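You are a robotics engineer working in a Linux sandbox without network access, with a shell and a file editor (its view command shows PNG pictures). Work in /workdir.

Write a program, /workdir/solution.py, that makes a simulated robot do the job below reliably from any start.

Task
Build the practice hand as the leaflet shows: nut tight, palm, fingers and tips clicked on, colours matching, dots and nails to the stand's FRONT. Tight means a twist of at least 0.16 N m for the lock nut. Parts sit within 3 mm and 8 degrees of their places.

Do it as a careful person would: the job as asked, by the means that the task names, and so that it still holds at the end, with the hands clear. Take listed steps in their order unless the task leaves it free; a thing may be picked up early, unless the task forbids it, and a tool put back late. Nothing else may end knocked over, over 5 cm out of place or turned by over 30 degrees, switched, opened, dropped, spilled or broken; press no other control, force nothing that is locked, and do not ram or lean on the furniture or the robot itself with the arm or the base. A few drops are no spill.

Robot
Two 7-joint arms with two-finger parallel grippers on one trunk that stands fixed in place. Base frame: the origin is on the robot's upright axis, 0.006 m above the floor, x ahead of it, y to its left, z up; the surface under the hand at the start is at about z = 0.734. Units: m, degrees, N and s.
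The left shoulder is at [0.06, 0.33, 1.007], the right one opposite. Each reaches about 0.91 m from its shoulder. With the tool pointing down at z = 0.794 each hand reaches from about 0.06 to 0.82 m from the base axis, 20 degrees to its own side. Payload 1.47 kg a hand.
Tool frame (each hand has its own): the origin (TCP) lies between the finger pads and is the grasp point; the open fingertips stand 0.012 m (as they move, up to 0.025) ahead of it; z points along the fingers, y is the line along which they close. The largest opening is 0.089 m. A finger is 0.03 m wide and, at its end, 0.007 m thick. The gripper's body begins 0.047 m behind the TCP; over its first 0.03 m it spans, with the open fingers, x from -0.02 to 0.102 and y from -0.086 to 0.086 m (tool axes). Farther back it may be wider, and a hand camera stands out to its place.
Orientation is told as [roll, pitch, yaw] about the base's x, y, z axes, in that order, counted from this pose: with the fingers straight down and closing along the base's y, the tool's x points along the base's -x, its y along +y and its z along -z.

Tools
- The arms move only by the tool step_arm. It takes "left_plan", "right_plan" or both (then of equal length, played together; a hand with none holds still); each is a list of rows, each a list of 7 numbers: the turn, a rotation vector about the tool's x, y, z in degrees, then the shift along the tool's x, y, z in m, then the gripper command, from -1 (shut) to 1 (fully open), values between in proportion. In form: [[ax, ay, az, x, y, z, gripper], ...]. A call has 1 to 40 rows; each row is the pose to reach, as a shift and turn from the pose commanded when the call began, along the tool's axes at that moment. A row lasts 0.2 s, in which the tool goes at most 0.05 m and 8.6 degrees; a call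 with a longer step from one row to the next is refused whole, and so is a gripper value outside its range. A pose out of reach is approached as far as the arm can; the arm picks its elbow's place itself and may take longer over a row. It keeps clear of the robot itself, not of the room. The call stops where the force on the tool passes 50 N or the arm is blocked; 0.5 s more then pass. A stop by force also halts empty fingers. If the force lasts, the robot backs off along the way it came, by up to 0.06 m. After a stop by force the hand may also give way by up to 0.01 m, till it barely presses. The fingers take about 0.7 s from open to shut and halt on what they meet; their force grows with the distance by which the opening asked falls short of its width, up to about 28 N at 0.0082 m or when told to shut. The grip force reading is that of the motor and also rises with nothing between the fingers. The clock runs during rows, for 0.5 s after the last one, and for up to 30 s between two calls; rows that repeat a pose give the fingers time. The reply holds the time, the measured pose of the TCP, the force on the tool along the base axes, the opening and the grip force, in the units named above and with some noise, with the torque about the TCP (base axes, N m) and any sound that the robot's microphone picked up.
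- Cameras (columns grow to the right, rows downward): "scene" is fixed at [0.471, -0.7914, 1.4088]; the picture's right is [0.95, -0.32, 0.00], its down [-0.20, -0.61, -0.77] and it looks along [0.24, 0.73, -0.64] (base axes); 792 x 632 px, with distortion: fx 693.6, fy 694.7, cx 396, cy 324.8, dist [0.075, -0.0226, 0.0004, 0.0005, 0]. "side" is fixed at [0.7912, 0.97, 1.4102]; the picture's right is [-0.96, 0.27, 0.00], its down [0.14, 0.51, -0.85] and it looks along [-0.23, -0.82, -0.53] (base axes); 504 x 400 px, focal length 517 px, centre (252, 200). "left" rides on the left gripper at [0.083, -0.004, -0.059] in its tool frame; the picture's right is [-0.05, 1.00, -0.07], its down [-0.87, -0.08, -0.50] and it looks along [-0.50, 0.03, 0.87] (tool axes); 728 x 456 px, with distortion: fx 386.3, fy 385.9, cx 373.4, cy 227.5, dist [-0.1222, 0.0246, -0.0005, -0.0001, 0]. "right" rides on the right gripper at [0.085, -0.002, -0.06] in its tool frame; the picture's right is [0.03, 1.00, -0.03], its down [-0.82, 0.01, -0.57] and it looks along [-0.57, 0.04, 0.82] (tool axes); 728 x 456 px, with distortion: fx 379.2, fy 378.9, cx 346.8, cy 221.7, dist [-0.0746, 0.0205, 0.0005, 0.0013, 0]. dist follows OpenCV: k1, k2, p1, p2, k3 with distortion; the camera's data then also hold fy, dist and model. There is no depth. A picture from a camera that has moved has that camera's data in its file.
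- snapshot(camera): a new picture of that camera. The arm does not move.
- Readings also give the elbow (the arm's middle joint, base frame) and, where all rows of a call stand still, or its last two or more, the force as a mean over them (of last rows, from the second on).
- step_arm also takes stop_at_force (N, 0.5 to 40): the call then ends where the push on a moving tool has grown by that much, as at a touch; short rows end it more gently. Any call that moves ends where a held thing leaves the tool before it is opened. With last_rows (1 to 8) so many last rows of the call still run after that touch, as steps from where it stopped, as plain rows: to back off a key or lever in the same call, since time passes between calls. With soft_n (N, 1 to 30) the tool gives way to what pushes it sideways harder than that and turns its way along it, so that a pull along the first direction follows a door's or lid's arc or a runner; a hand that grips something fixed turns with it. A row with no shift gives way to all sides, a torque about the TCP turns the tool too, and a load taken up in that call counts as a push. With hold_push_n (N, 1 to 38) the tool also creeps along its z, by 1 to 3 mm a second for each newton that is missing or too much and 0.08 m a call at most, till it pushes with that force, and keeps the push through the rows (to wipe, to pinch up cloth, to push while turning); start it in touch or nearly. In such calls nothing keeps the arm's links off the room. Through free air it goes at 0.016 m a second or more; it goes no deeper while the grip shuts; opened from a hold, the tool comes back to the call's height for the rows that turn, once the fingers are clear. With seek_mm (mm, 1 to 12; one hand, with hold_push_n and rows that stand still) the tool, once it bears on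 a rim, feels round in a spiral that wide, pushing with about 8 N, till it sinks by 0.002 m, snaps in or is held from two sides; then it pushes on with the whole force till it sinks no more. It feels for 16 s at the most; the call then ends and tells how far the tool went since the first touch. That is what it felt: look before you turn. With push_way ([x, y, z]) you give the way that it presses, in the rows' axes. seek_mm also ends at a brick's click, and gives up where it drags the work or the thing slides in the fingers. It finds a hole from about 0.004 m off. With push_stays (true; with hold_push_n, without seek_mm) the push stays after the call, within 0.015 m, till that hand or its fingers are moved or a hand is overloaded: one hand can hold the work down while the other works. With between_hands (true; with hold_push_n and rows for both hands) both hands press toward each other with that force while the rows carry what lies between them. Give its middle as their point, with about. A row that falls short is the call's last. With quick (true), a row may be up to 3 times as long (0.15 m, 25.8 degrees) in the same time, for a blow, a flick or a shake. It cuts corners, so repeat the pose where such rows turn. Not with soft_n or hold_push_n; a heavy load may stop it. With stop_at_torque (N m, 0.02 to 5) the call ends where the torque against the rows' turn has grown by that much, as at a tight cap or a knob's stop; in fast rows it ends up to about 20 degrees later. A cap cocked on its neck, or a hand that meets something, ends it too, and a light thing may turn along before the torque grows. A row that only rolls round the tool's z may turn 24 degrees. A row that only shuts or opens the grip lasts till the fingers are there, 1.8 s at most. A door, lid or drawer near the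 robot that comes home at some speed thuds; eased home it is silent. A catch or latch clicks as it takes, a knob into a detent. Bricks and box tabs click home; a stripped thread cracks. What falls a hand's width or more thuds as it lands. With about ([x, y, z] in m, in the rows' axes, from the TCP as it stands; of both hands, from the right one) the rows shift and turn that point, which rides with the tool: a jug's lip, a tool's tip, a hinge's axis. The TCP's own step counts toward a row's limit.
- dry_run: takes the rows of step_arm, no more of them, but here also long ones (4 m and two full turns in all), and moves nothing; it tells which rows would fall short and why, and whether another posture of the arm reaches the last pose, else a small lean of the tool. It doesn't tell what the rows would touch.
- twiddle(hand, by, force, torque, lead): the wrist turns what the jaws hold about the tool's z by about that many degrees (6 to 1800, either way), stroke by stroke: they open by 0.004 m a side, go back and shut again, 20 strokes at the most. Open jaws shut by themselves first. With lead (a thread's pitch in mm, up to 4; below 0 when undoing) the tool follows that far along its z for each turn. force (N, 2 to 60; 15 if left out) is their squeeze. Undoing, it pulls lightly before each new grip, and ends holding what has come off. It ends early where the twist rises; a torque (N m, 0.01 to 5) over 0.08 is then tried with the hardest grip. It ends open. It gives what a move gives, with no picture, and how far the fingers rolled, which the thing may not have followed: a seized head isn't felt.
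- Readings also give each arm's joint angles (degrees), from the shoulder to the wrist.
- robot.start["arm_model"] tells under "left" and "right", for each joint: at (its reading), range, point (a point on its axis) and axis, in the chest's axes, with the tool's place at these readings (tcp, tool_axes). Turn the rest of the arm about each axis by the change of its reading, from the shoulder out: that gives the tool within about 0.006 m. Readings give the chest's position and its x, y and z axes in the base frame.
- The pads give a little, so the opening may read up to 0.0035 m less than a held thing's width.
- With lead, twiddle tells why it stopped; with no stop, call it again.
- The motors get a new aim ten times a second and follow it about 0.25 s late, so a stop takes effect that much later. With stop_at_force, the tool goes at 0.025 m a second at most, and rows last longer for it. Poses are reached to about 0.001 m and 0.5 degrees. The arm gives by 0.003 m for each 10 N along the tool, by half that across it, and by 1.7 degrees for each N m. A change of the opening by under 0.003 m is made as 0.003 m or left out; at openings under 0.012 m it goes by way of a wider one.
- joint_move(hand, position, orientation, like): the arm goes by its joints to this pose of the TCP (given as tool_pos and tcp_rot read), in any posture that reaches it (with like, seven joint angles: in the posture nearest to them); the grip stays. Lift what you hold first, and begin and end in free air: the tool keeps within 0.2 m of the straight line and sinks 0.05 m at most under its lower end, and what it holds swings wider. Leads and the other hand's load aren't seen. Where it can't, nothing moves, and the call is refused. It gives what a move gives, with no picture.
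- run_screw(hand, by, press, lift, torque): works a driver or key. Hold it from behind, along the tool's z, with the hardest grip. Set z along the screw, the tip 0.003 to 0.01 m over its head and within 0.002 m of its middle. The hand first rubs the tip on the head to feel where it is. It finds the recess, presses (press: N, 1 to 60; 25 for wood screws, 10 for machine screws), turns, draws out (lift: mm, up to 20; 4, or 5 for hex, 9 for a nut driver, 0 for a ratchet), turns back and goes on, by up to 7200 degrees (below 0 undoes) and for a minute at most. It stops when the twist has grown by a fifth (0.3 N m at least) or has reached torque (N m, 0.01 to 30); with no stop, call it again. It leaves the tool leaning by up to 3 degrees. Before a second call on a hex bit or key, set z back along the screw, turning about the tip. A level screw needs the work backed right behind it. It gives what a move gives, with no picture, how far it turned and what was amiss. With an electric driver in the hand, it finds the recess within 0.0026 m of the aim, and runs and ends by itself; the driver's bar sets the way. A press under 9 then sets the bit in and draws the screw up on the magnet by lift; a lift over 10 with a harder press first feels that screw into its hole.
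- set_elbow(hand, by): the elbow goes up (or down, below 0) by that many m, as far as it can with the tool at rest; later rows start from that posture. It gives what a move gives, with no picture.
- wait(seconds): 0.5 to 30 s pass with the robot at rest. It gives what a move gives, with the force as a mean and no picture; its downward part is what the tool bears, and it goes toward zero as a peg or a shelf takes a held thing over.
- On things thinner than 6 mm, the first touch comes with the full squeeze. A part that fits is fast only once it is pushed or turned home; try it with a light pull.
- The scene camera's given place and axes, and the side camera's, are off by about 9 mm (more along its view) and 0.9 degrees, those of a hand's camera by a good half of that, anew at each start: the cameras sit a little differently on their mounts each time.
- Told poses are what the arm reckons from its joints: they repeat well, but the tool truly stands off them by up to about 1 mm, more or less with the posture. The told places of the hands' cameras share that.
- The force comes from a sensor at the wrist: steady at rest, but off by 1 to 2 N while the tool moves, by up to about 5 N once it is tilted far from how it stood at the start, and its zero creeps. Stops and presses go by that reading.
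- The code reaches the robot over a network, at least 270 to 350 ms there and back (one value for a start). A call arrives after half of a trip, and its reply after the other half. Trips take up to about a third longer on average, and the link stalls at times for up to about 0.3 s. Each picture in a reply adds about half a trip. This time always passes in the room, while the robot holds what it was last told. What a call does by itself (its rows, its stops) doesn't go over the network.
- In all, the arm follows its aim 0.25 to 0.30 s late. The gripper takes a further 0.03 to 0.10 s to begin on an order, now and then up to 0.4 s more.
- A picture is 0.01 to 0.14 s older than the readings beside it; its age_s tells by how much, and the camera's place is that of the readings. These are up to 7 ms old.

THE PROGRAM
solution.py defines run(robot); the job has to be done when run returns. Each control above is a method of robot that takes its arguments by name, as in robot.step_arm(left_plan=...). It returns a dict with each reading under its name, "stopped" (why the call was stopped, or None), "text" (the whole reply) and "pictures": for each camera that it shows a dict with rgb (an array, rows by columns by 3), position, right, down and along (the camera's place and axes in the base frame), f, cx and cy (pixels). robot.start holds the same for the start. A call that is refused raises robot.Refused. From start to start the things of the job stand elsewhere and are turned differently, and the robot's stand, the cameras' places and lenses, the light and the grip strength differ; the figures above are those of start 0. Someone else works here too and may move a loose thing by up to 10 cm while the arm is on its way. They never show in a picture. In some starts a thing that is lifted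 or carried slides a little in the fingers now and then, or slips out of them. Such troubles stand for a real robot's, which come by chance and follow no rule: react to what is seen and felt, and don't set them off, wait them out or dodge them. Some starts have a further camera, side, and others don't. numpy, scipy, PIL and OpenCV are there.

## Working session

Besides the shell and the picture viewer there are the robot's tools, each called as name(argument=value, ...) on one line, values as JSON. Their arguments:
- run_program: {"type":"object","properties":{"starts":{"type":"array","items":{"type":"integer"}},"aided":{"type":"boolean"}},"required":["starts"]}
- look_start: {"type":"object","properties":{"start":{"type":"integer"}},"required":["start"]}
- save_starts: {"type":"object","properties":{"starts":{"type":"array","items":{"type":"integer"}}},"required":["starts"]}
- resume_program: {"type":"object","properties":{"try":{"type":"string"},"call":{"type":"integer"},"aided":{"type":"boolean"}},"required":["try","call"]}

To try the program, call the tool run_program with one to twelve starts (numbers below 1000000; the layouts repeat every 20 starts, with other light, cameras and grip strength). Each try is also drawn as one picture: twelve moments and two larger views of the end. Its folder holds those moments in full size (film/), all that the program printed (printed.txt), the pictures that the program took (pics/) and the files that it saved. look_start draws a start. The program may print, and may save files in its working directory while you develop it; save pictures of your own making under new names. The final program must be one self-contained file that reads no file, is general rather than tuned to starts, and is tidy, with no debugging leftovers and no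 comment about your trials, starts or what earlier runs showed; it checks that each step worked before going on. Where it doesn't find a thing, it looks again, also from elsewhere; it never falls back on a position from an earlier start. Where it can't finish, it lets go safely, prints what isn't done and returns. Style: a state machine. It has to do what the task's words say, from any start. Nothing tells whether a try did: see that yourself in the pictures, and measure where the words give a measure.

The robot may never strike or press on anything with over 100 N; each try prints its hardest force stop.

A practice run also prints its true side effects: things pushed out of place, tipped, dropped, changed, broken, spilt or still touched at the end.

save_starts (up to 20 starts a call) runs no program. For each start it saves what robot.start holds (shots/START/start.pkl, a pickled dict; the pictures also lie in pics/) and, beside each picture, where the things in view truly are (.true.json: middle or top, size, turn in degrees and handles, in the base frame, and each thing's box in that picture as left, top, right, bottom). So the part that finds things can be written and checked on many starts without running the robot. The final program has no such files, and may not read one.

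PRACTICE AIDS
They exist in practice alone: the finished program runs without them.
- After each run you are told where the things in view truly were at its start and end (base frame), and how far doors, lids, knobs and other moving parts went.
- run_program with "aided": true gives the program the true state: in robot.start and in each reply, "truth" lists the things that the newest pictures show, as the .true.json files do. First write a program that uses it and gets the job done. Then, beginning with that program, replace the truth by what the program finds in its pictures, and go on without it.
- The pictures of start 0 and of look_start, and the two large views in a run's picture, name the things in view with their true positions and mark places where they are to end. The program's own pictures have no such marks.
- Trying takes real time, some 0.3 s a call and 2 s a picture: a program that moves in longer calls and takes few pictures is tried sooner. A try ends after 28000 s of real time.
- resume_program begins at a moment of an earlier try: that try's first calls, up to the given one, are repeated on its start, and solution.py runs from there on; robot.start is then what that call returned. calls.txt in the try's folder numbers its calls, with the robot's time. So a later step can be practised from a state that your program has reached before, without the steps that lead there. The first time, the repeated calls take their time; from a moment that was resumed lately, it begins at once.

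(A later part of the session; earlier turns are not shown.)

View /workdir/runs/035_start718/film.png

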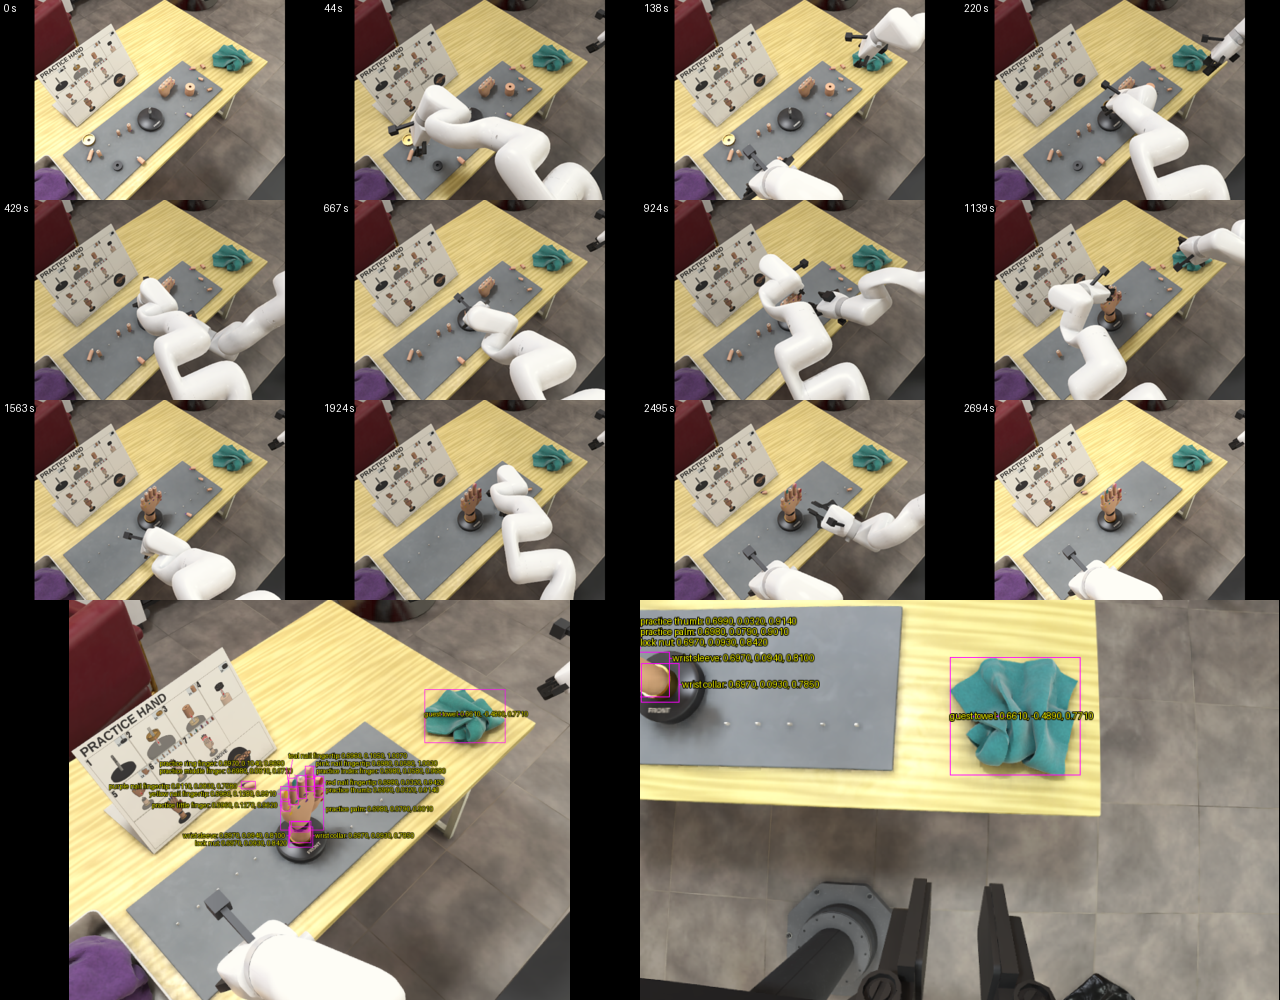

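```bash
cd /workdir && dev/L.sh 35_718 | grep -n "middleT" | head -40; cat src/m_planner.py src/l_grasp.py
```

```text
1166:978 inspect middleT [592.2 -56.6 766.] 87.1,102.4
1167:978 plan middleT: left merit 0.77 th80 ph90 w17.0 cost 2.6 to [624.4 190.3 759.4] seats=False 
1168:978 pick middleT
1178:988 confirm middleT q0.74 [592.2 -56.1 765.9] 87.1,102.4
1197:1004 !! set_down [middleT] n1004: the middleT slipped out of the jaws
1209:1015 search middleT None
1263:1080 survey (11s) board [696.2 92.1 757.9] -88.2 missing [middleT]
1274:1092 search middleT [910.3 83.3 756.9] 97.1,177.2
1282:1101 inspect middleT [910.5 83.4 756.8] 95.6,-126.1
1284:1101 !! make_room [middleT] n1101: no way to grip the middleT
1294:1110 inspect middleT [910.5 83.6 757.3] 94.0,-123.9
1296:1110 !! make_room [middleT] n1110: no way to grip the middleT
1306:1119 inspect middleT [910.5 83.5 756.8] 94.8,-117.8
1308:1119 !! make_room [middleT] n1119: no way to grip the middleT
1318:1128 inspect middleT [910.5 83.7 757.1] 95.6,-131.5
1320:1128 !! make_room [middleT] n1128: no way to grip the middleT
1330:1137 inspect middleT [910.8 83.3 756.8] 95.2,-121.2
1332:1137 !! make_room [middleT] n1137: no way to grip the middleT
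1342:1146 inspect middleT [910.8 83.5 756.7] 94.8,-124.1
1344:1146 !! make_room [middleT] n1146: no way to grip the middleT
1354:1155 inspect middleT [910.3 83.7 757.3] 96.9,-100.1
1356:1155 !! make_room [middleT] n1155: no way to grip the middleT
1366:1164 inspect middleT [910.8 83.5 756.9] 96.4,-113.0
1368:1164 !! make_room [middleT] n1164: no way to grip the middleT
1378:1173 inspect middleT [910.7 83.5 757.1] 93.4,-129.9
1380:1173 !! make_room [middleT] n1173: no way to grip the middleT
1390:1182 inspect middleT [910.5 83.5 757.] 95.7,-139.7
1392:1182 !! make_room [middleT] n1182: no way to grip the middleT
1402:1191 inspect middleT [910.5 83.5 757.1] 96.0,-120.4
1404:1191 !! make_room [middleT] n1191: no way to grip the middleT
1414:1200 inspect middleT [910.4 83.5 757.] 94.1,-118.0
1416:1200 !! make_room [middleT] n1200: no way to grip the middleT
1426:1209 inspect middleT [910.6 83.5 757.] 95.3,-111.5
1428:1209 !! make_room [middleT] n1209: no way to grip the middleT
# ---------------------------------------------------------------- planning how a part gets to its seat

@dataclass
class Move:
    """One hand takes a part, starting from a posture, and brings it to a goal."""
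    hand: str
    grasp: Grasp
    posture: np.ndarray
    goal: Site
    cost: float


@dataclass
class Plan:
    """The next move, which ends on the seat, on the board, or where the other hand takes the part over."""
    move: Move
    seats: bool = False
    takeover: Move = None
    meeting: np.ndarray = None


def cheapest(moves):
    return min(moves, key=lambda move: move.cost, default=None)


def free_spots(bench, part, ys, most):
    """Places on the board, well apart, where a part is clear of other things and near both arms."""
    spots = apply(bench.board, grid(range(-330, 331, 10), ys).reshape(-1, 3))
    taken = np.vstack([apply(T, shape.sketch) for shape, T in bench.things([part])])
    room = cdist(spots[:, :2], taken[:, :2]).min(1)
    merit = np.minimum(room, 60) - 0.06 * norm(spots[:, :2] - [400, 60]) + 4 * part.setbacks * DICE.random(len(spots))
    merit[room < 14 + 0.8 * part.shape.radius] = -np.inf
    for _ in range(most):
        if np.isfinite(merit.max()):
            yield spots[merit.argmax()]
            merit[norm(spots - spots[merit.argmax()]) < 70] = -np.inf


def ups(shape, rests):
    """The directions in a shape that may point up as it lies in some of its rests."""
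    rolls = (0, 180) if shape is PALM else range(0, 360, 5)
    return [(rot(0, tilt) @ rot(2, roll))[2] for tilt, _ in rests for roll in rolls]


def lying_sites(bench, part, up):
    """For a few free spots, the part resting there at several turns, with a direction of it up."""
    shape, R = part.shape, frame(up, X + 0.1 * Y).T
    laid = pose(R, -R @ shape.middle * [1, 1, 0] - (shape.corners @ up).min() * Z)
    for spot in free_spots(bench, part, range(round(shape.radius) - 100, 40, 10), 4):
        yield [Site(bench, part, pose(rot(2, yaw), spot) @ laid, PICK_SPARE) for yaw in range(0, 360, 40)]


def resting_site(mover, hand):
    """Where a hand can lay its part down, however that sits in the jaws."""
    hold = mover.holds[hand]
    shape, gripper = hold.part.shape, apply(inv(hold.pose), gripper_shape(round(hold.width)).corners)
    up = max(ups(shape, shape.rests), key=lambda up: min((gripper @ up).min() - (shape.corners @ up).min(), 1) + 0.5 * up[2])
    clearance = mover.gauge(hand)
    for sites in lying_sites(mover.bench, hold.part, up):
        options = [(*mover.posture(hand, shift(s.rise * Z) @ s.pose @ inv(hold.pose), s.pose @ inv(hold.pose)), s) for s in sites]
        for posture, _, site in sorted(options, key=itemgetter(1)):
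            if posture is not None and clearance(posture).min() > 2:
                return site
    raise Trouble(f"no place to lay the {hold.part.name} down")


class Planner:
    """Plans for one part where it now lies. After setbacks it also chooses what is not quite the best."""

    def __init__(self, mover, part):
        self.mover, self.bench, self.arms, self.part = mover, mover.bench, mover.rig.arms, part
        self.gauges, self.sifted = {}, set()
        self.here = Site(self.bench, part, part.pose, PICK_SPARE)
        seat = self.bench.seat(part)
        self.seats = [Site(self.bench, part, seat @ pose(rot(2, yaw)), RELEASE_SPARE, self.bench.summit() + 16 - seat[2, 3])
                      for yaw in ([0] if part.shape.keyed else range(0, 360, 40))]

    def reach(self, hand, poses, opening, near, beside=None):
        """The posture at the first of some poses and its cost, if the arm is free all along them."""
        posture, cost = self.mover.posture(hand, *poses, near=near)
        if posture is None:
            return None, np.inf
        beside = self.mover.homes[OTHER[hand]] if beside is None else beside
        key = hand, round(opening), tuple(beside)
        if key not in self.gauges:
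            self.gauges[key] = self.mover.gauge(hand, opening, beside)
        balls = self.mover.links(hand, posture)[1][8:] + poses[1][:3, 3] - poses[0][:3, 3]
        corners = apply(poses[1], box_corners(gripper_boxes(round(opening), round(opening))[2:]))
        if min(*self.bench.room(corners), *self.bench.room(balls) - LINK_RADIUS, *self.gauges[key](posture)) < 2:
            return None, np.inf
        crouch = max(self.bench.board[2, 3] + 150 - balls[:, 2].min(), 0) / 30
        return posture, cost + crouch + max(max(self.arms[hand].stretch(T) for T in poses) - 590, 0) / 20

    def stretches(self, approach, sites, hands=HANDS):
        """The hands that may reach an approach at all the sites, each with how far it has to stretch."""
        tools = [site.pose @ approach.base for site in sites]
        if any(T[2, 2] > 0.05 or apply(T, EYE)[2] < self.bench.board[2, 3] + 25 for T in tools):
            return []
        return [(hand, stretch) for hand in hands if (stretch := max(map(self.arms[hand].stretch, tools))) < 655]

    def grasps(self, sites, least, hands=HANDS, reached=slice(None), most=1000):
        """The hands and grasps that may suit the sites, the most promising first; most limits how many are tried."""
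        first, options = sites[0], []
        if first not in self.sifted:
            self.sifted.add(first)
            first.approaches = [a for a in first.approaches if self.stretches(a, [first]) and best_grasp(a, [first], LIGHT)]
        reachable = [(a, stretches) for a in first.approaches if (stretches := self.stretches(a, sites[reached], hands))]
        for approach, stretches in reachable[::len(reachable) // most + 1]:
            if grasp := best_grasp(approach, sites, least):
                grasp.merit += 0.025 * min(self.part.setbacks, 5) * DICE.normal()
                options += [(max(stretch - 560, 0) / 40 - 5 * grasp.merit, hand, grasp) for hand, stretch in stretches]
        return [option[1:] for option in sorted(options, key=itemgetter(0))]

    def moves(self, source, goal, grasps):
        """The moves from one site to another that the arms can make with some grasps."""
        for hand, grasp in grasps:
            posture, cost = self.reach(hand, source.poses(grasp), grasp.width + PICK_SPARE, self.mover.homes[hand])
            if posture is not None:
                cost += self.reach(hand, goal.poses(grasp)[::-1], grasp.width, posture)[1]
                if np.isfinite(cost):
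                    yield Move(hand, grasp, posture, goal, cost - 5 * grasp.merit)

    def best_move(self, source, goals, least, among=5):
        return cheapest(move for goal in goals
                        for move in itertools.islice(self.moves(source, goal, self.grasps([source, goal], least)), among))

    def by_standing(self):
        """A plan that stands the part on the board so that it can be seated from there.

        Near the table's edge even a level gripper has room to do that. A tip may be left leaning: it rights itself.
        """
        moves, seat = [], self.seats[0]
        up = unit(Z + 0.2 * self.part.is_tip * self.part.pose[2, :3])
        leaning = pose(turn_onto(up, Z), -(self.part.shape.corners @ up).min() * Z)
        for spot in (*free_spots(self.bench, self.part, range(-70, 41, 10), 3), *free_spots(self.bench, self.part, (-108, -100), 5)):
            for yaw in range(-180, 180, 20):
                T = pose(self.bench.board[:3, :3] @ rot(2, yaw), spot)
                move = self.best_move(self.here, [Site(self.bench, self.part, T @ leaning, PICK_SPARE)], LIGHT, 3)
                site = move and Site(self.bench, self.part, T, PICK_SPARE)
                onward = move and next(self.moves(site, seat, self.grasps([seat, site], FIRM, most=40)), None)
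                if onward or move and not is_upright(self.part.pose):
                    move.cost += (onward.cost if onward else 4) + (yaw / 180) ** 2
                    moves.append(move)
            if any(move.cost < 3 for move in moves):
                break
        return moves and Plan(cheapest(moves))

    def by_moving_closer(self):
        """A plan that lays the part, as it lies, in a free place near the arms."""
        shape, up = self.part.shape, self.part.pose[2, :3]
        source = copy(self.here)
        if not is_upright(self.part.pose):
            source.approaches = self.here.approaches + level_approaches(shape, up)
        for sites in lying_sites(self.bench, self.part, max(ups(shape, shape.rests[:2]), key=up.dot)):
            move = norm(apply(sites[0].pose, shape.middle) - self.part.centre) > 40 and self.best_move(source, sites, LIGHT)
            if move:
                return Plan(move)
        return None

    def meeting(self, giver, given, taken):
        """The postures in which one hand offers the part and the other waits before it, and their cost."""
        taker, options = OTHER[giver], []
        for x, way, roll in itertools.product((-130, 130), BEARINGS[::3], range(0, 360, 45)):
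            R = frame(way, X) @ rot(2, roll)
            T = pose(R, apply(self.bench.board, [x, -50, 150]) - R @ self.part.shape.middle)
            offer, take = T @ given.pose, T @ taken.pose
            stretches = np.array([self.arms[giver].stretch(offer), self.arms[taker].stretch(take)])
            if max(offer[2, 2], take[2, 2]) < 0.1 and stretches.max() < 610:
                options.append((abs(stretches - 450).max(), offer, take))
        for _, offer, take in sorted(options, key=itemgetter(0)):
            first, cost = self.reach(giver, [offer, offer @ shift(-given.back * Z)], given.width, self.mover.homes[giver])
            if first is not None:
                second, more = self.reach(taker, [take @ shift(-taken.back * Z), take], taken.width + 2 * PICK_SPARE,
                                          self.mover.homes[taker], first)
                if second is not None:
                    yield first, second, cost + more

    def by_handing_over(self):
        """A plan in which one hand picks the part up and the other takes it from there to the seat."""
        plans = []
        for giver, given in self.grasps([self.here], FIRM)[:12]:
            posture, cost = self.reach(giver, self.here.poses(given), given.width + PICK_SPARE, self.mover.homes[giver])
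            if posture is None:
                continue
            taker, gripper = OTHER[giver], gripper_shape(round(given.width + RELEASE_SPARE))
            held = shift(1e3 * Z) @ self.here.pose
            aloft = Site(self.bench, self.part, held, 2 * PICK_SPARE,
                         things=[(gripper, held @ given.pose @ shift(step)) for step in (5 * X, -5 * X, -30 * Z)])
            onward = ((seat, taken, self.reach(taker, seat.poses(taken)[::-1], taken.width, self.mover.homes[taker])[1])
                      for seat in self.seats for _, taken in self.grasps([seat, aloft], FIRM, [taker], slice(1)))
            for seat, taken, more in itertools.islice((o for o in onward if np.isfinite(o[2])), 4):
                for first, second, effort in itertools.islice(self.meeting(giver, given, taken), 4):
                    total = cost + more + effort + abs(first - posture).max() / 150 - 5 * (given.merit + taken.merit)
                    plans.append(Plan(Move(giver, given, posture, aloft, total), False, Move(taker, taken, second, seat, 0), first))
        return min(plans, key=lambda plan: plan.move.cost, default=None)

    def plan(self):
        """The best plan, or None if there is no way to grip the part."""
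        move = self.best_move(self.here, self.seats, FIRM, 4 + 12 // len(self.seats))
        return Plan(move, seats=True) if move else self.by_standing() or self.by_handing_over() or self.by_moving_closer()


# ---------------------------------------------------------------- grasps

SIDEWAYS, DEPTHS = np.arange(-32, 33.0), np.arange(-20, 37.0)
MARGIN, PAD_CORNER = 1.8, 3.85
PICK_SPARE, RELEASE_SPARE, LIFT = 12, 6, 40
FIRM, LIGHT = 0.55, 0.25


class Approach:
    """One way in which the jaws can come at a handle; how deep and how far sideways they go is still open."""

    def __init__(self, shape, handle, R):
        self.handle, self.body = handle, shape.layer(handle.bottom, handle.top)
        middle = handle.points.mean(0)
        span = (self.body - middle) @ R[:, 1]
        self.width = np.ptp(span)
        self.base = pose(R, middle + R @ [0, midway(span), -fingertip(min(self.width, FULL_OPEN))])
        self.askew = 0.6 * abs(shape.keyed * R[0, 1] * R[1, 1]) + 0.7 * abs(R[2, 1]) * norm(R[:2, 1])

    @cached_property
    def cover(self):
        """How well the pads cover the handle, for each of the SIDEWAYS and DEPTHS."""
        x, _, z = ((self.handle.points - self.handle.points.mean(0)) @ self.base[:3, :3]).T
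        covered = within(SIDEWAYS[:, None] - x, -13, 13, 2) @ within(DEPTHS - z[:, None], self.handle.bite, 34, 2)
        return np.float16(np.minimum(covered / self.handle.enough, 1) - 0.002 * np.hypot(SIDEWAYS[:, None], DEPTHS - 12))


@lru_cache(maxsize=1)
def square_approaches(shape):
    """The approaches in which the jaws close across a shape's axis."""
    return [Approach(shape, handle, rot(2, roll) @ rot(1, tilt) @ TOOL_DOWN)
            for handle in shape.handles for roll in handle.rolls for tilt in handle.tilts]


def level_approaches(shape, up):
    """The approaches in which the jaws close level on a resting shape, even if they then turn it."""
    ways = (Approach(shape, handle, frame(up, X + 0.1 * Y) @ rot(2, roll) @ rot(1, tilt) @ TOOL_DOWN)
            for handle in shape.handles for roll in range(0, 360, 10) for tilt in range(-60, 61, 10))
    return [approach for approach in ways if approach.width < FULL_OPEN - 8]


@dataclass
class Grasp:
    """The tool's pose in a part's axes, the points and width between the jaws, and how far back they are clear."""
    pose: np.ndarray
    body: np.ndarray
    width: float
    back: float
    merit: float


class Site:
    """A part in one pose, with what stands around it. The part comes or goes from rise above."""

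    def __init__(self, bench, part, T, spare, rise=LIFT, things=None):
        self.bench, self.pose, self.spare, self.rise, self.shape = bench, T, spare, rise, part.shape
        floor = grid(*[np.arange(-54, 55, 3)] * 2).reshape(-1, 3) + apply(T, part.shape.middle)
        floor[:, 2] = bench.ground(floor)
        self.level = floor[:, 2].min()
        things = bench.things([part]) if things is None else things
        around = apply(inv(T), np.vstack([apply(P, s.cloud) for s, P in things] + [floor[floor[:, 2] > self.level]]))
        self.around, self.approaches, self.known = around[norm(around) < 230], square_approaches(part.shape), {}

    def ground_depths(self, approach, boxes):
        T = self.pose @ approach.base
        pads, rest = np.split(apply(T, box_corners(boxes)).reshape(-1, 3), [16])
        rest = rest[apply(inv(self.bench.board), rest + 8 * T[:3, 2])[:, 1] > TABLE_EDGE]
        rounding = PAD_CORNER * (abs(T[2, 0]) + abs(T[2, 2]) - np.hypot(T[2, 0], T[2, 2]))
        gap = min(pads[:, 2].min() + rounding - self.level, (rest[:, 2] - self.bench.ground(rest)).min(initial=1e3) - 2)
        return (gap - MARGIN + SIDEWAYS * T[2, 0]) / max(-T[2, 2], 0.01)

    def depths(self, approach):
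        """How deep the jaws can come in freely, for each of the SIDEWAYS."""
        if approach not in self.known:
            boxes = gripper_boxes(round(approach.width), round(approach.width + self.spare))
            limit = self.ground_depths(approach, boxes)
            if limit.max() > DEPTHS[0]:
                own, around = (apply(inv(approach.base), points)
                               for points in (np.vstack([self.shape.cloud, *approach.handle.fence]), self.around))
                own[:, 1] = np.maximum(abs(own[:, 1]) - MARGIN - 0.3, 0)
                x, y, z = np.r_[own, around].T.copy()
                for low, high in boxes + [[-MARGIN], [MARGIN]]:
                    near = (y > low[1]) & (y < high[1]) & (x > low[0] - 32) & (x < high[0] + 32) & (z < high[2] + 40)
                    off = x[near, None] - SIDEWAYS
                    first = np.where((off > low[0]) & (off < high[0]), z[near, None], 1e3).min(0, initial=1e3)
                    limit = np.minimum(limit, first - high[2])
            self.known[approach] = limit
        return self.known[approach]

    def poses(self, grasp):
        """The tool's poses before the part, at it, and with the part raised."""
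        T = self.pose @ grasp.pose
        return [T @ shift(-grasp.back * Z), T, shift(self.rise * Z) @ T]


def best_grasp(approach, sites, least):
    """The best grasp of an approach that is free at all the sites and covers enough, or None."""
    limit, shape = np.inf, sites[0].shape
    for site in sites:
        limit = np.minimum(limit, site.depths(approach))
        free = (DEPTHS <= limit[:, None]) & (approach.cover > least)
        if not free.any() or approach.handle.weak and not is_upright(site.pose):
            return None
    slack = np.clip(ndimage.minimum_filter1d(limit, 5)[:, None] - DEPTHS, -2, 3)
    merit = np.where(free, approach.cover + 0.02 * slack, -1)
    i, j = np.unravel_index(merit.argmax(), merit.shape)
    G = approach.base @ shift([SIDEWAYS[i], 0, DEPTHS[j]])
    inside = fingertip(approach.width) - apply(inv(G), shape.corners)[:, 2].min()
    slant = abs((sites[0].pose @ G)[2, 1])
    return Grasp(G, approach.body, approach.width, inside + 18, merit[i, j] - approach.askew - 0.4 * slant)
```

```bash
cd /workdir && dev/L.sh 35_718 | sed -n 1160,1215p; cat src/i_mover.py
```

```text
 972 snap right
 973 t1894 joint r [540.4 -76.5 843.7] F [0.8 -0.3 0.1] Tz0.05 w23.5 
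 974 t1896 joint r [533.4 -76. 836.5] F [1.1 0. 0.3] Tz0.04 w23.5 
 975 t1897 joint r [528.7 -78.6 836.5] F [1.2 0.5 0.2] Tz0.00 w23.5 
 976 t1899 joint r [528. -83.5 842.6] F [1.1 0.2 0.4] Tz0.02 w23.5 
 978 snap right
978 inspect middleT [592.2 -56.6 766.] 87.1,102.4
978 plan middleT: left merit 0.77 th80 ph90 w17.0 cost 2.6 to [624.4 190.3 759.4] seats=False 
978 pick middleT
 979 t1905 joint r [590.8 -195. 944.6] F [0.5 -0.3 0.5] Tz0.04 w23.5 
 980 t1907 joint r [578.7 -316.2 1021.] F [0.5 -0.1 0.1] Tz0.00 w23.5 
 981 t1909 joint r [519.9 -389.7 1063.2] F [0.8 0. 0.6] Tz-0.03 w23.5 
 982 t1910 joint r [459.2 -395.3 1096.6] F [-0.1 -0.2 -0.2] Tz0.03 w23.5 
 983 t1912 step_ l [460.1 395.5 1096.3] F [0.9 0.7 -0.2] Tz-0.06 w29.3 
 984 t1915 joint l [596.9 214.6 1096.4] F [0.1 0.7 -0.3] Tz-0.04 w29.3 
 985 t1916 joint l [599.8 -53.9 986.] F [-0.2 0.7 -0.8] Tz0.01 w29.3 
 986 t1919 joint l [600.5 -54. 816.1] F [0.3 0.6 -0.8] Tz0.03 w29.3 
 988 snap left
988 confirm middleT q0.74 [592.2 -56.1 765.9] 87.1,102.4
 989 t1923 step_ l [598.1 -55.2 791.4] F [0.3 0.6 -0.7] Tz0.02 w29.3 {sf: 5.0} 
 990 t1924 step_ l [597. -54.9 787.7] F [0.4 0.6 -0.6] Tz0.01 w29.3 {sf: 5.0} 
 991 t1925 step_ l [597.1 -54.9 787.8] F [0.3 0.7 -0.3] Tz0.01 w17.3 
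 992 t1929 step_ l [597. -54.8 827.5] F [0.1 0.6 -0.9] Tz0.03 w17.3 {sf: 12} 
 993 snap left
993 sight_held q0.73 [592.4 -55.7 806.] 87.5,102.3 inhand [-18.6 0.1 24.2]
993 set_down left
 994 t1958 joint l [646.6 -53.9 826.1] F [-0.1 1.1 -0.8] Tz0.03 w17.3 
 995 t1960 joint l [652.5 -53. 861.2] F [0.4 0.5 -0.4] Tz-0.01 w17.3 
 996 t1961 joint l [645.8 -39.3 901.2] F [0.3 0.5 -0.4] Tz-0.03 w17.3 
 997 t1963 joint l [701.1 -75. 876.3] F [0.3 1. -0.4] Tz-0.07 w17.3 
 998 t1964 joint l [756.1 -71.7 849.] F [0.6 0.6 0.2] Tz-0.04 w17.3 
 999 t1966 joint l [669.3 -65. 1009.2] F [0.5 0.6 -0.5] Tz-0.04 w17.3 
 1000 t1968 joint l [516. -54.5 1156.9] F [0.1 0.9 -0.6] Tz0.01 w17.3 
 1001 t1969 joint l [721.8 -4.7 1068.8] F [0.6 0.9 0.] Tz-0.06 w17.3 
 1002 t1971 joint l [866.4 109. 1012.3] F [0.8 0.5 0.1] Tz-0.08 w16.8 
 1003 t1972 joint l [863.4 139. 975.5] F [1.1 2.7 -0.7] Tz-0.19 w0.0 {stopped: stopped: the held thing left the tool, heard: thud, differs: array([5., 0., -6., -1., -1., -3., 18.])}
 1004 t1974 step_ l [862.6 134.2 977.] F [0.5 0.6 0.4] Tz-0.07 w16.8 
1004 !! set_down [middleT] n1004: the middleT slipped out of the jaws
1004 withdraw left
1004 withdraw right
 1005 t1977 joint l [826.5 162.6 1129.2] F [0.6 1. 0.8] Tz-0.12 w16.8 
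 1006 t1978 joint l [735.9 156.4 1297.5] F [0.7 0.8 0.4] Tz-0.11 w16.8 
 1007 t1980 joint l [777.3 168.5 1101.] F [0.4 1. 0.5] Tz-0.10 w16.8 
 1008 t1981 joint l [768.4 177.5 961.2] F [0.4 0.5 0.1] Tz-0.05 w16.8 
 1010 snap left
 1011 t1986 joint l [766. 172.8 963.1] F [0.4 1. 0.6] Tz-0.07 w16.8 
 1012 t1987 joint l [764.8 202.5 949.7] F [0.2 0.9 0.6] Tz-0.07 w16.8 
 1013 t1989 joint l [745.9 262.6 912.6] F [0.2 0.8 0.8] Tz-0.08 w16.8 
 1015 snap left
1015 search middleT None
 1016 t1993 joint l [652.4 175.2 996.] F [0.4 0.9 0.8] Tz-0.10 w16.8 
 1017 t1994 joint l [546.3 130.2 999.8] F [0.5 0.9 0.8] Tz-0.14 w16.8 
 1018 t1996 joint l [472.9 153.2 973.5] F [0.9 0.8 0.6] Tz-0.13 w16.8 
 1020 snap left
 1021 t2000 joint l [554.4 147.5 1043.2] F [0.6 0.7 0.7] Tz-0.12 w16.8 
 1022 t2001 joint l [614.2 236.3 1056.5] F [0.6 0.5 0.6] Tz-0.09 w16.8 
# ---------------------------------------------------------------- moving about

LINK_RADIUS = 55.0
DETOURS = (50 * Z, 120 * Z, 170 * Z, 230 * Z, 70 * Z + 50 * X, 100 * (Z - X), 330 * Z - 80 * X)
CARRYING_DETOURS = (50 * X, 100 * X, 150 * X, 50 * X + 30 * Z, 100 * X + 40 * Z, 110 * (X + Z))
EYE, SIGHT = np.array([84.0, 0, -60]), unit([-0.42, 0, 0.91])


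@dataclass
class Hold:
    """A part in the jaws, with its pose in the tool's axes: as last seen, and as it was gripped or last slid."""
    part: "Part"
    pose: np.ndarray
    width: float

    def __post_init__(self):
        self.gripped = self.pose

    def squared(self, T, opening):
        """A pose in the jaws, set right where the opening shows that a tip has rolled till its nail lies flat on a pad."""
        askew = wrap(2 * heading(T[1, 1::-1])) / 2
        flat = self.part.is_tip and abs(askew) < 28 and opening < np.ptp(self.part.shape.corners[:, 1])
        return T @ pose(rot(2, flat * (np.clip(askew, -3, 3) - askew)))


def box_gaps(boxes, points):
    """The distance from each box to the nearest of the points."""
    d = np.maximum(boxes[:, None, 0] - points, points - boxes[:, None, 1])
    return (norm(np.maximum(d, 0)) + np.minimum(d.max(-1), 0)).min(1, initial=1e3)


def box_corners(boxes):
    return boxes[:, list(itertools.product((0, 1), repeat=3)), np.arange(3)]


def strays(count, middle, spread):
    """Random detours: each a share of the way, a step off it, and a bend of the joints."""
    return zip(DICE.random(count), DICE.normal(middle, spread, (count, 3)), DICE.normal(0, 20, (count, 7)))


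class Mover:
    """Takes the arms from posture to posture, clear of the work and of each other."""

    def __init__(self, rig, bench):
        self.rig, self.bench = rig, bench
        self.holds, self.trails = dict.fromkeys(HANDS), {hand: [] for hand in HANDS}
        self.homes = {hand: self.home_posture(hand) for hand in HANDS}

    def home_posture(self, hand):
        arm = self.rig.arms[hand]
        postures = arm.postures(pose(frame([0.6, 0, -1], X), arm.shoulder * [1, 1.2, 1] + [400, 0, 90]))
        return postures[np.argmin(arm.strain(postures) + abs(postures[:, [2, 6]]).sum(1) / 200)]

    def check_hold(self, hand):
        hold = self.holds[hand]
        if hold and self.rig.opening(hand) < 0.6 * hold.width:
            self.holds[hand], hold.part.leads = None, (self.rig.tool(hand)[:3, 3],)
            self.rig.jaws(hand, hold.width)
            raise Trouble(f"the {hold.part.name} slipped out of the jaws")

    def held_pose(self, hand):
        return self.rig.tool(hand) @ self.holds[hand].pose

    def tool_for(self, hand, T, any_yaw):
        """The tool's pose that gives the held part the pose T; with any_yaw it is turned no more than need be."""
        if any_yaw:
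            now = self.held_pose(hand)[:3, :3]
            T = pose(turn_onto(now @ T[2, :3], Z) @ now, T[:3, 3])
        return T @ inv(self.holds[hand].pose)

    def links(self, hand, joints):
        """The tool's pose, and the centres of balls that hold the arm."""
        arm = self.rig.arms[hand]
        T, (elbow, bend, wrist, back, neck) = arm.forward(joints)
        return T, np.vstack([np.linspace(arm.shoulder, elbow, 5), (elbow + bend) / 2, np.linspace(bend, wrist, 6), back, neck])

    def boxes(self, hand, opening=None):
        hold = self.holds[hand]
        opening = round(self.rig.opening(hand) if opening is None else opening)
        if hold is None:
            return gripper_boxes(opening, opening)
        corners = apply(hold.pose, hold.part.shape.corners)
        return np.r_[gripper_boxes(opening, opening), [[corners.min(0), corners.max(0)]]]

    def gauge(self, hand, opening=None, beside=None):
        """A function that tells an arm's clearances in a posture, beside the other arm as it stands or is given."""
        boxes, other = self.boxes(hand, opening), OTHER[hand]
        corners = box_corners(boxes).reshape(-1, 3)
        low, high = corners.min(0) - 40, corners.max(0) + 40
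        there, balls = self.links(other, self.rig.joints(other) if beside is None else beside)
        grip = [(gripper_shape(round(self.rig.opening(other))), there)]
        if self.holds[other]:
            grip.append((self.holds[other].part.shape, there @ self.holds[other].pose))
        clouds = [np.vstack([apply(T, shape.sketch) for shape, T in things]) for things in (grip, self.bench.things()) if things]

        def clearance(joints):
            T, own = self.links(hand, joints)
            gaps = []
            for cloud in clouds:
                local = apply(inv(T), cloud)
                gaps += [box_gaps(boxes, local[((local > low) & (local < high)).all(1)]).min(), cdist(own, cloud).min() - LINK_RADIUS]
            return np.r_[gaps, box_gaps(boxes, apply(inv(T), balls)).min() - LINK_RADIUS - 10,
                         cdist(own, balls).min() - 2 * LINK_RADIUS - 15,
                         self.bench.room(apply(T, corners)), self.bench.room(own[3:]) - LINK_RADIUS,
                         3 * (box_gaps(boxes, apply(inv(T), own[:10])).min() - LINK_RADIUS)]
        return clearance

    def passable(self, hand, start, end, clearance, ends):
        """Whether the arm can swing straight from one posture to another; near the ends it may pass closer."""
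        arm = self.rig.arms[hand]
        shares = np.sin(np.linspace(0, np.pi / 2, int(abs(end - start).max() / 2) + 8))[:, None] ** 2
        way = start + shares * (end - start)
        places = arm.forward(way)[0][:, :3, 3]
        if (norm(places - places[0] - shares * (places[-1] - places[0])).max() > 160
                or places[:, 2].min() < min(places[0, 2], places[-1, 2]) - 35):
            return False
        needed = np.minimum(np.min([gaps + 0.25 * norm(places - place)[:, None] for place, gaps in ends], 0), 28)
        return all((clearance(way[i]) > needed[i]).all() for i in np.argsort(np.arange(len(way)) * 0.618 % 1)[::-1])

    def waypoints(self, hand, start, goal, extra):
        """Postures by which an arm may go: where it has been, above and behind the straight way, and some at random."""
        arm = self.rig.arms[hand]
        first, last = arm.forward(np.array([start, goal]))[0]
        nodes = [self.homes[hand], *self.trails[hand][-5:-1], arm.nudged(start, -70 * first[:3, 2]), arm.nudged(goal, -70 * last[:3, 2])]
        steps = [*itertools.product((0, 0.3, 0.5, 0.7, 1), DETOURS, [0]), *strays(extra, 130 * Z - 50 * X, 80)]
        if self.holds[hand]:
            steps += [*itertools.product((0, 0.3, 0.5, 0.7, 1), CARRYING_DETOURS, [0]), *strays(80, 70 * Z + 90 * X, 50)]
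        for share, step, bend in steps:
            between = start + share * (goal - start) + bend
            nodes.append(arm.nudged(between, blend(first, last, share)[:3, 3] + step - arm.forward(between)[0][:3, 3]))
        return nodes

    def peril(self, hand, starts, ends):
        """Roughly how likely a hand's part is to bounce off the table, should it slip out between two postures."""
        if not self.holds[hand]:
            return 0
        held = self.rig.arms[hand].forward(np.linspace(starts, ends, 9)[1::2])[0] @ self.holds[hand].pose
        _, depth, height = np.moveaxis(apply(inv(self.bench.board), held[..., :3, 3]), -1, 0)
        return np.exp(np.minimum((TABLE_EDGE - depth) / (14 + 0.25 * abs(height)), 1)).mean(0) / np.e

    def route(self, hand, goal, extra=0):
        """The postures by which the arm gets to the goal, or None. A part is best carried low and far from the table's edge."""
        arm, start, clearance = self.rig.arms[hand], self.rig.joints(hand), self.gauge(hand)
        ends = [(arm.forward(q)[0][:3, 3], np.minimum(clearance(q), 8) - 2) for q in (start, goal)]
        if self.peril(hand, start, goal) < 0.005 and self.passable(hand, start, goal, clearance, ends):
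            return [goal]
        nodes = np.array([start, goal] + [q for q in self.waypoints(hand, start, goal, extra) if clearance(q).min() > 10])
        cost = (cdist(nodes, nodes, "chebyshev") + 20) * (1 + 200 * self.peril(hand, nodes[:, None], nodes)) + 30 * arm.strain(nodes)
        while True:
            before = dijkstra(cost, indices=0, return_predecessors=True)[1]
            if before[1] < 0:
                return None
            path = [1]
            while path[0]:
                path.insert(0, before[path[0]])
            for i, j in itertools.pairwise(path):
                if not self.passable(hand, nodes[i], nodes[j], clearance, ends):
                    cost[i, j] = cost[j, i] = 0
                    break
            else:
                return [nodes[i] for i in path[1:]]

    def is_at(self, hand, posture):
        return abs(posture - self.rig.joints(hand)).max() < 12 and max(apart(self.rig.tool(hand), self.links(hand, posture)[0])) < 3

    def travel(self, hand, goal, route=None):
        if self.is_at(hand, goal):
            return
        other = OTHER[hand]
        route = route or self.route(hand, goal) or self.route(hand, goal, 40)
        if route is None and not self.holds[other] and (way_home := self.route(other, self.homes[other], 40)):
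            self.travel(other, self.homes[other], way_home)
            route = self.route(hand, goal, 80)
        if route is None:
            raise Trouble(f"no free way for the {hand} arm")
        for posture in route:
            self.sweep_to(hand, posture)
            self.trails[hand].append(self.rig.joints(hand))

    def sweep_to(self, hand, goal, stride=40):
        """Swings straight to a posture, in stretches so short that the robot takes no way of its own."""
        start = self.rig.joints(hand)
        tools = self.rig.arms[hand].forward(np.linspace(start, goal, 9))[0]
        turned = sum(apart(A, B)[1] for A, B in itertools.pairwise(tools))
        for posture in np.linspace(start, goal, int(max(abs(goal - start).max(), 0.8 * turned) / stride) + 2)[1:]:
            try:
                stopped = self.rig.swing(hand, posture)["stopped"]
            except Refusal:
                if stride < 5:
                    raise
                self.sweep_to(hand, posture, stride / 3)
                continue
            self.check_hold(hand)
            if stopped:
                raise Trouble(f"the {hand} arm was stopped: {stopped}")

    def park(self, hand):
        self.travel(hand, self.homes[hand])

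    def posture(self, hand, *poses, near=None):
        """The easiest posture at the first pose from which the arm can go on through the others, and its cost."""
        arm, later, cost = self.rig.arms[hand], None, 0
        for T in reversed(poses):
            postures = arm.postures(T)
            if not len(postures):
                return None, np.inf
            if later is not None:
                step = cdist(postures, later, "chebyshev")
                cost = (cost + np.where(step < 35, step / 30, np.inf)).min(1)
            later, cost = postures, cost + arm.strain(postures) / len(poses)
        cost += abs(later - (self.rig.joints(hand) if near is None else near)).max(1) / 150
        return (later[cost.argmin()] if np.isfinite(cost.min()) else None), cost.min()

    def viewpoint(self, hand, target, way, distance, rolls=range(0, 360, 30), besides=(None,)):
        """The easiest posture, free beside some of the other arm, in which a hand's camera looks at a target, and its cost."""
        options, gauges = [], [self.gauge(hand, beside=beside) for beside in besides]
        upright = frame(way, Z + 0.3 * unit(target - self.rig.arms[hand].shoulder))
        for roll in rolls:
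            R = upright @ rot(2, roll) @ frame(SIGHT, X).T
            options.append(self.posture(hand, pose(R, target - distance * unit(way) - R @ EYE)))
        for posture, cost in sorted(options, key=itemgetter(1)):
            if posture is not None and all(clearance(posture).min() > 14 for clearance in gauges):
                return posture, cost
        return None, np.inf


def downward(azimuth, slope):
    """The direction that runs along an azimuth and so many degrees below the level."""
    return rot(2, azimuth) @ rot(1, slope) @ X
```

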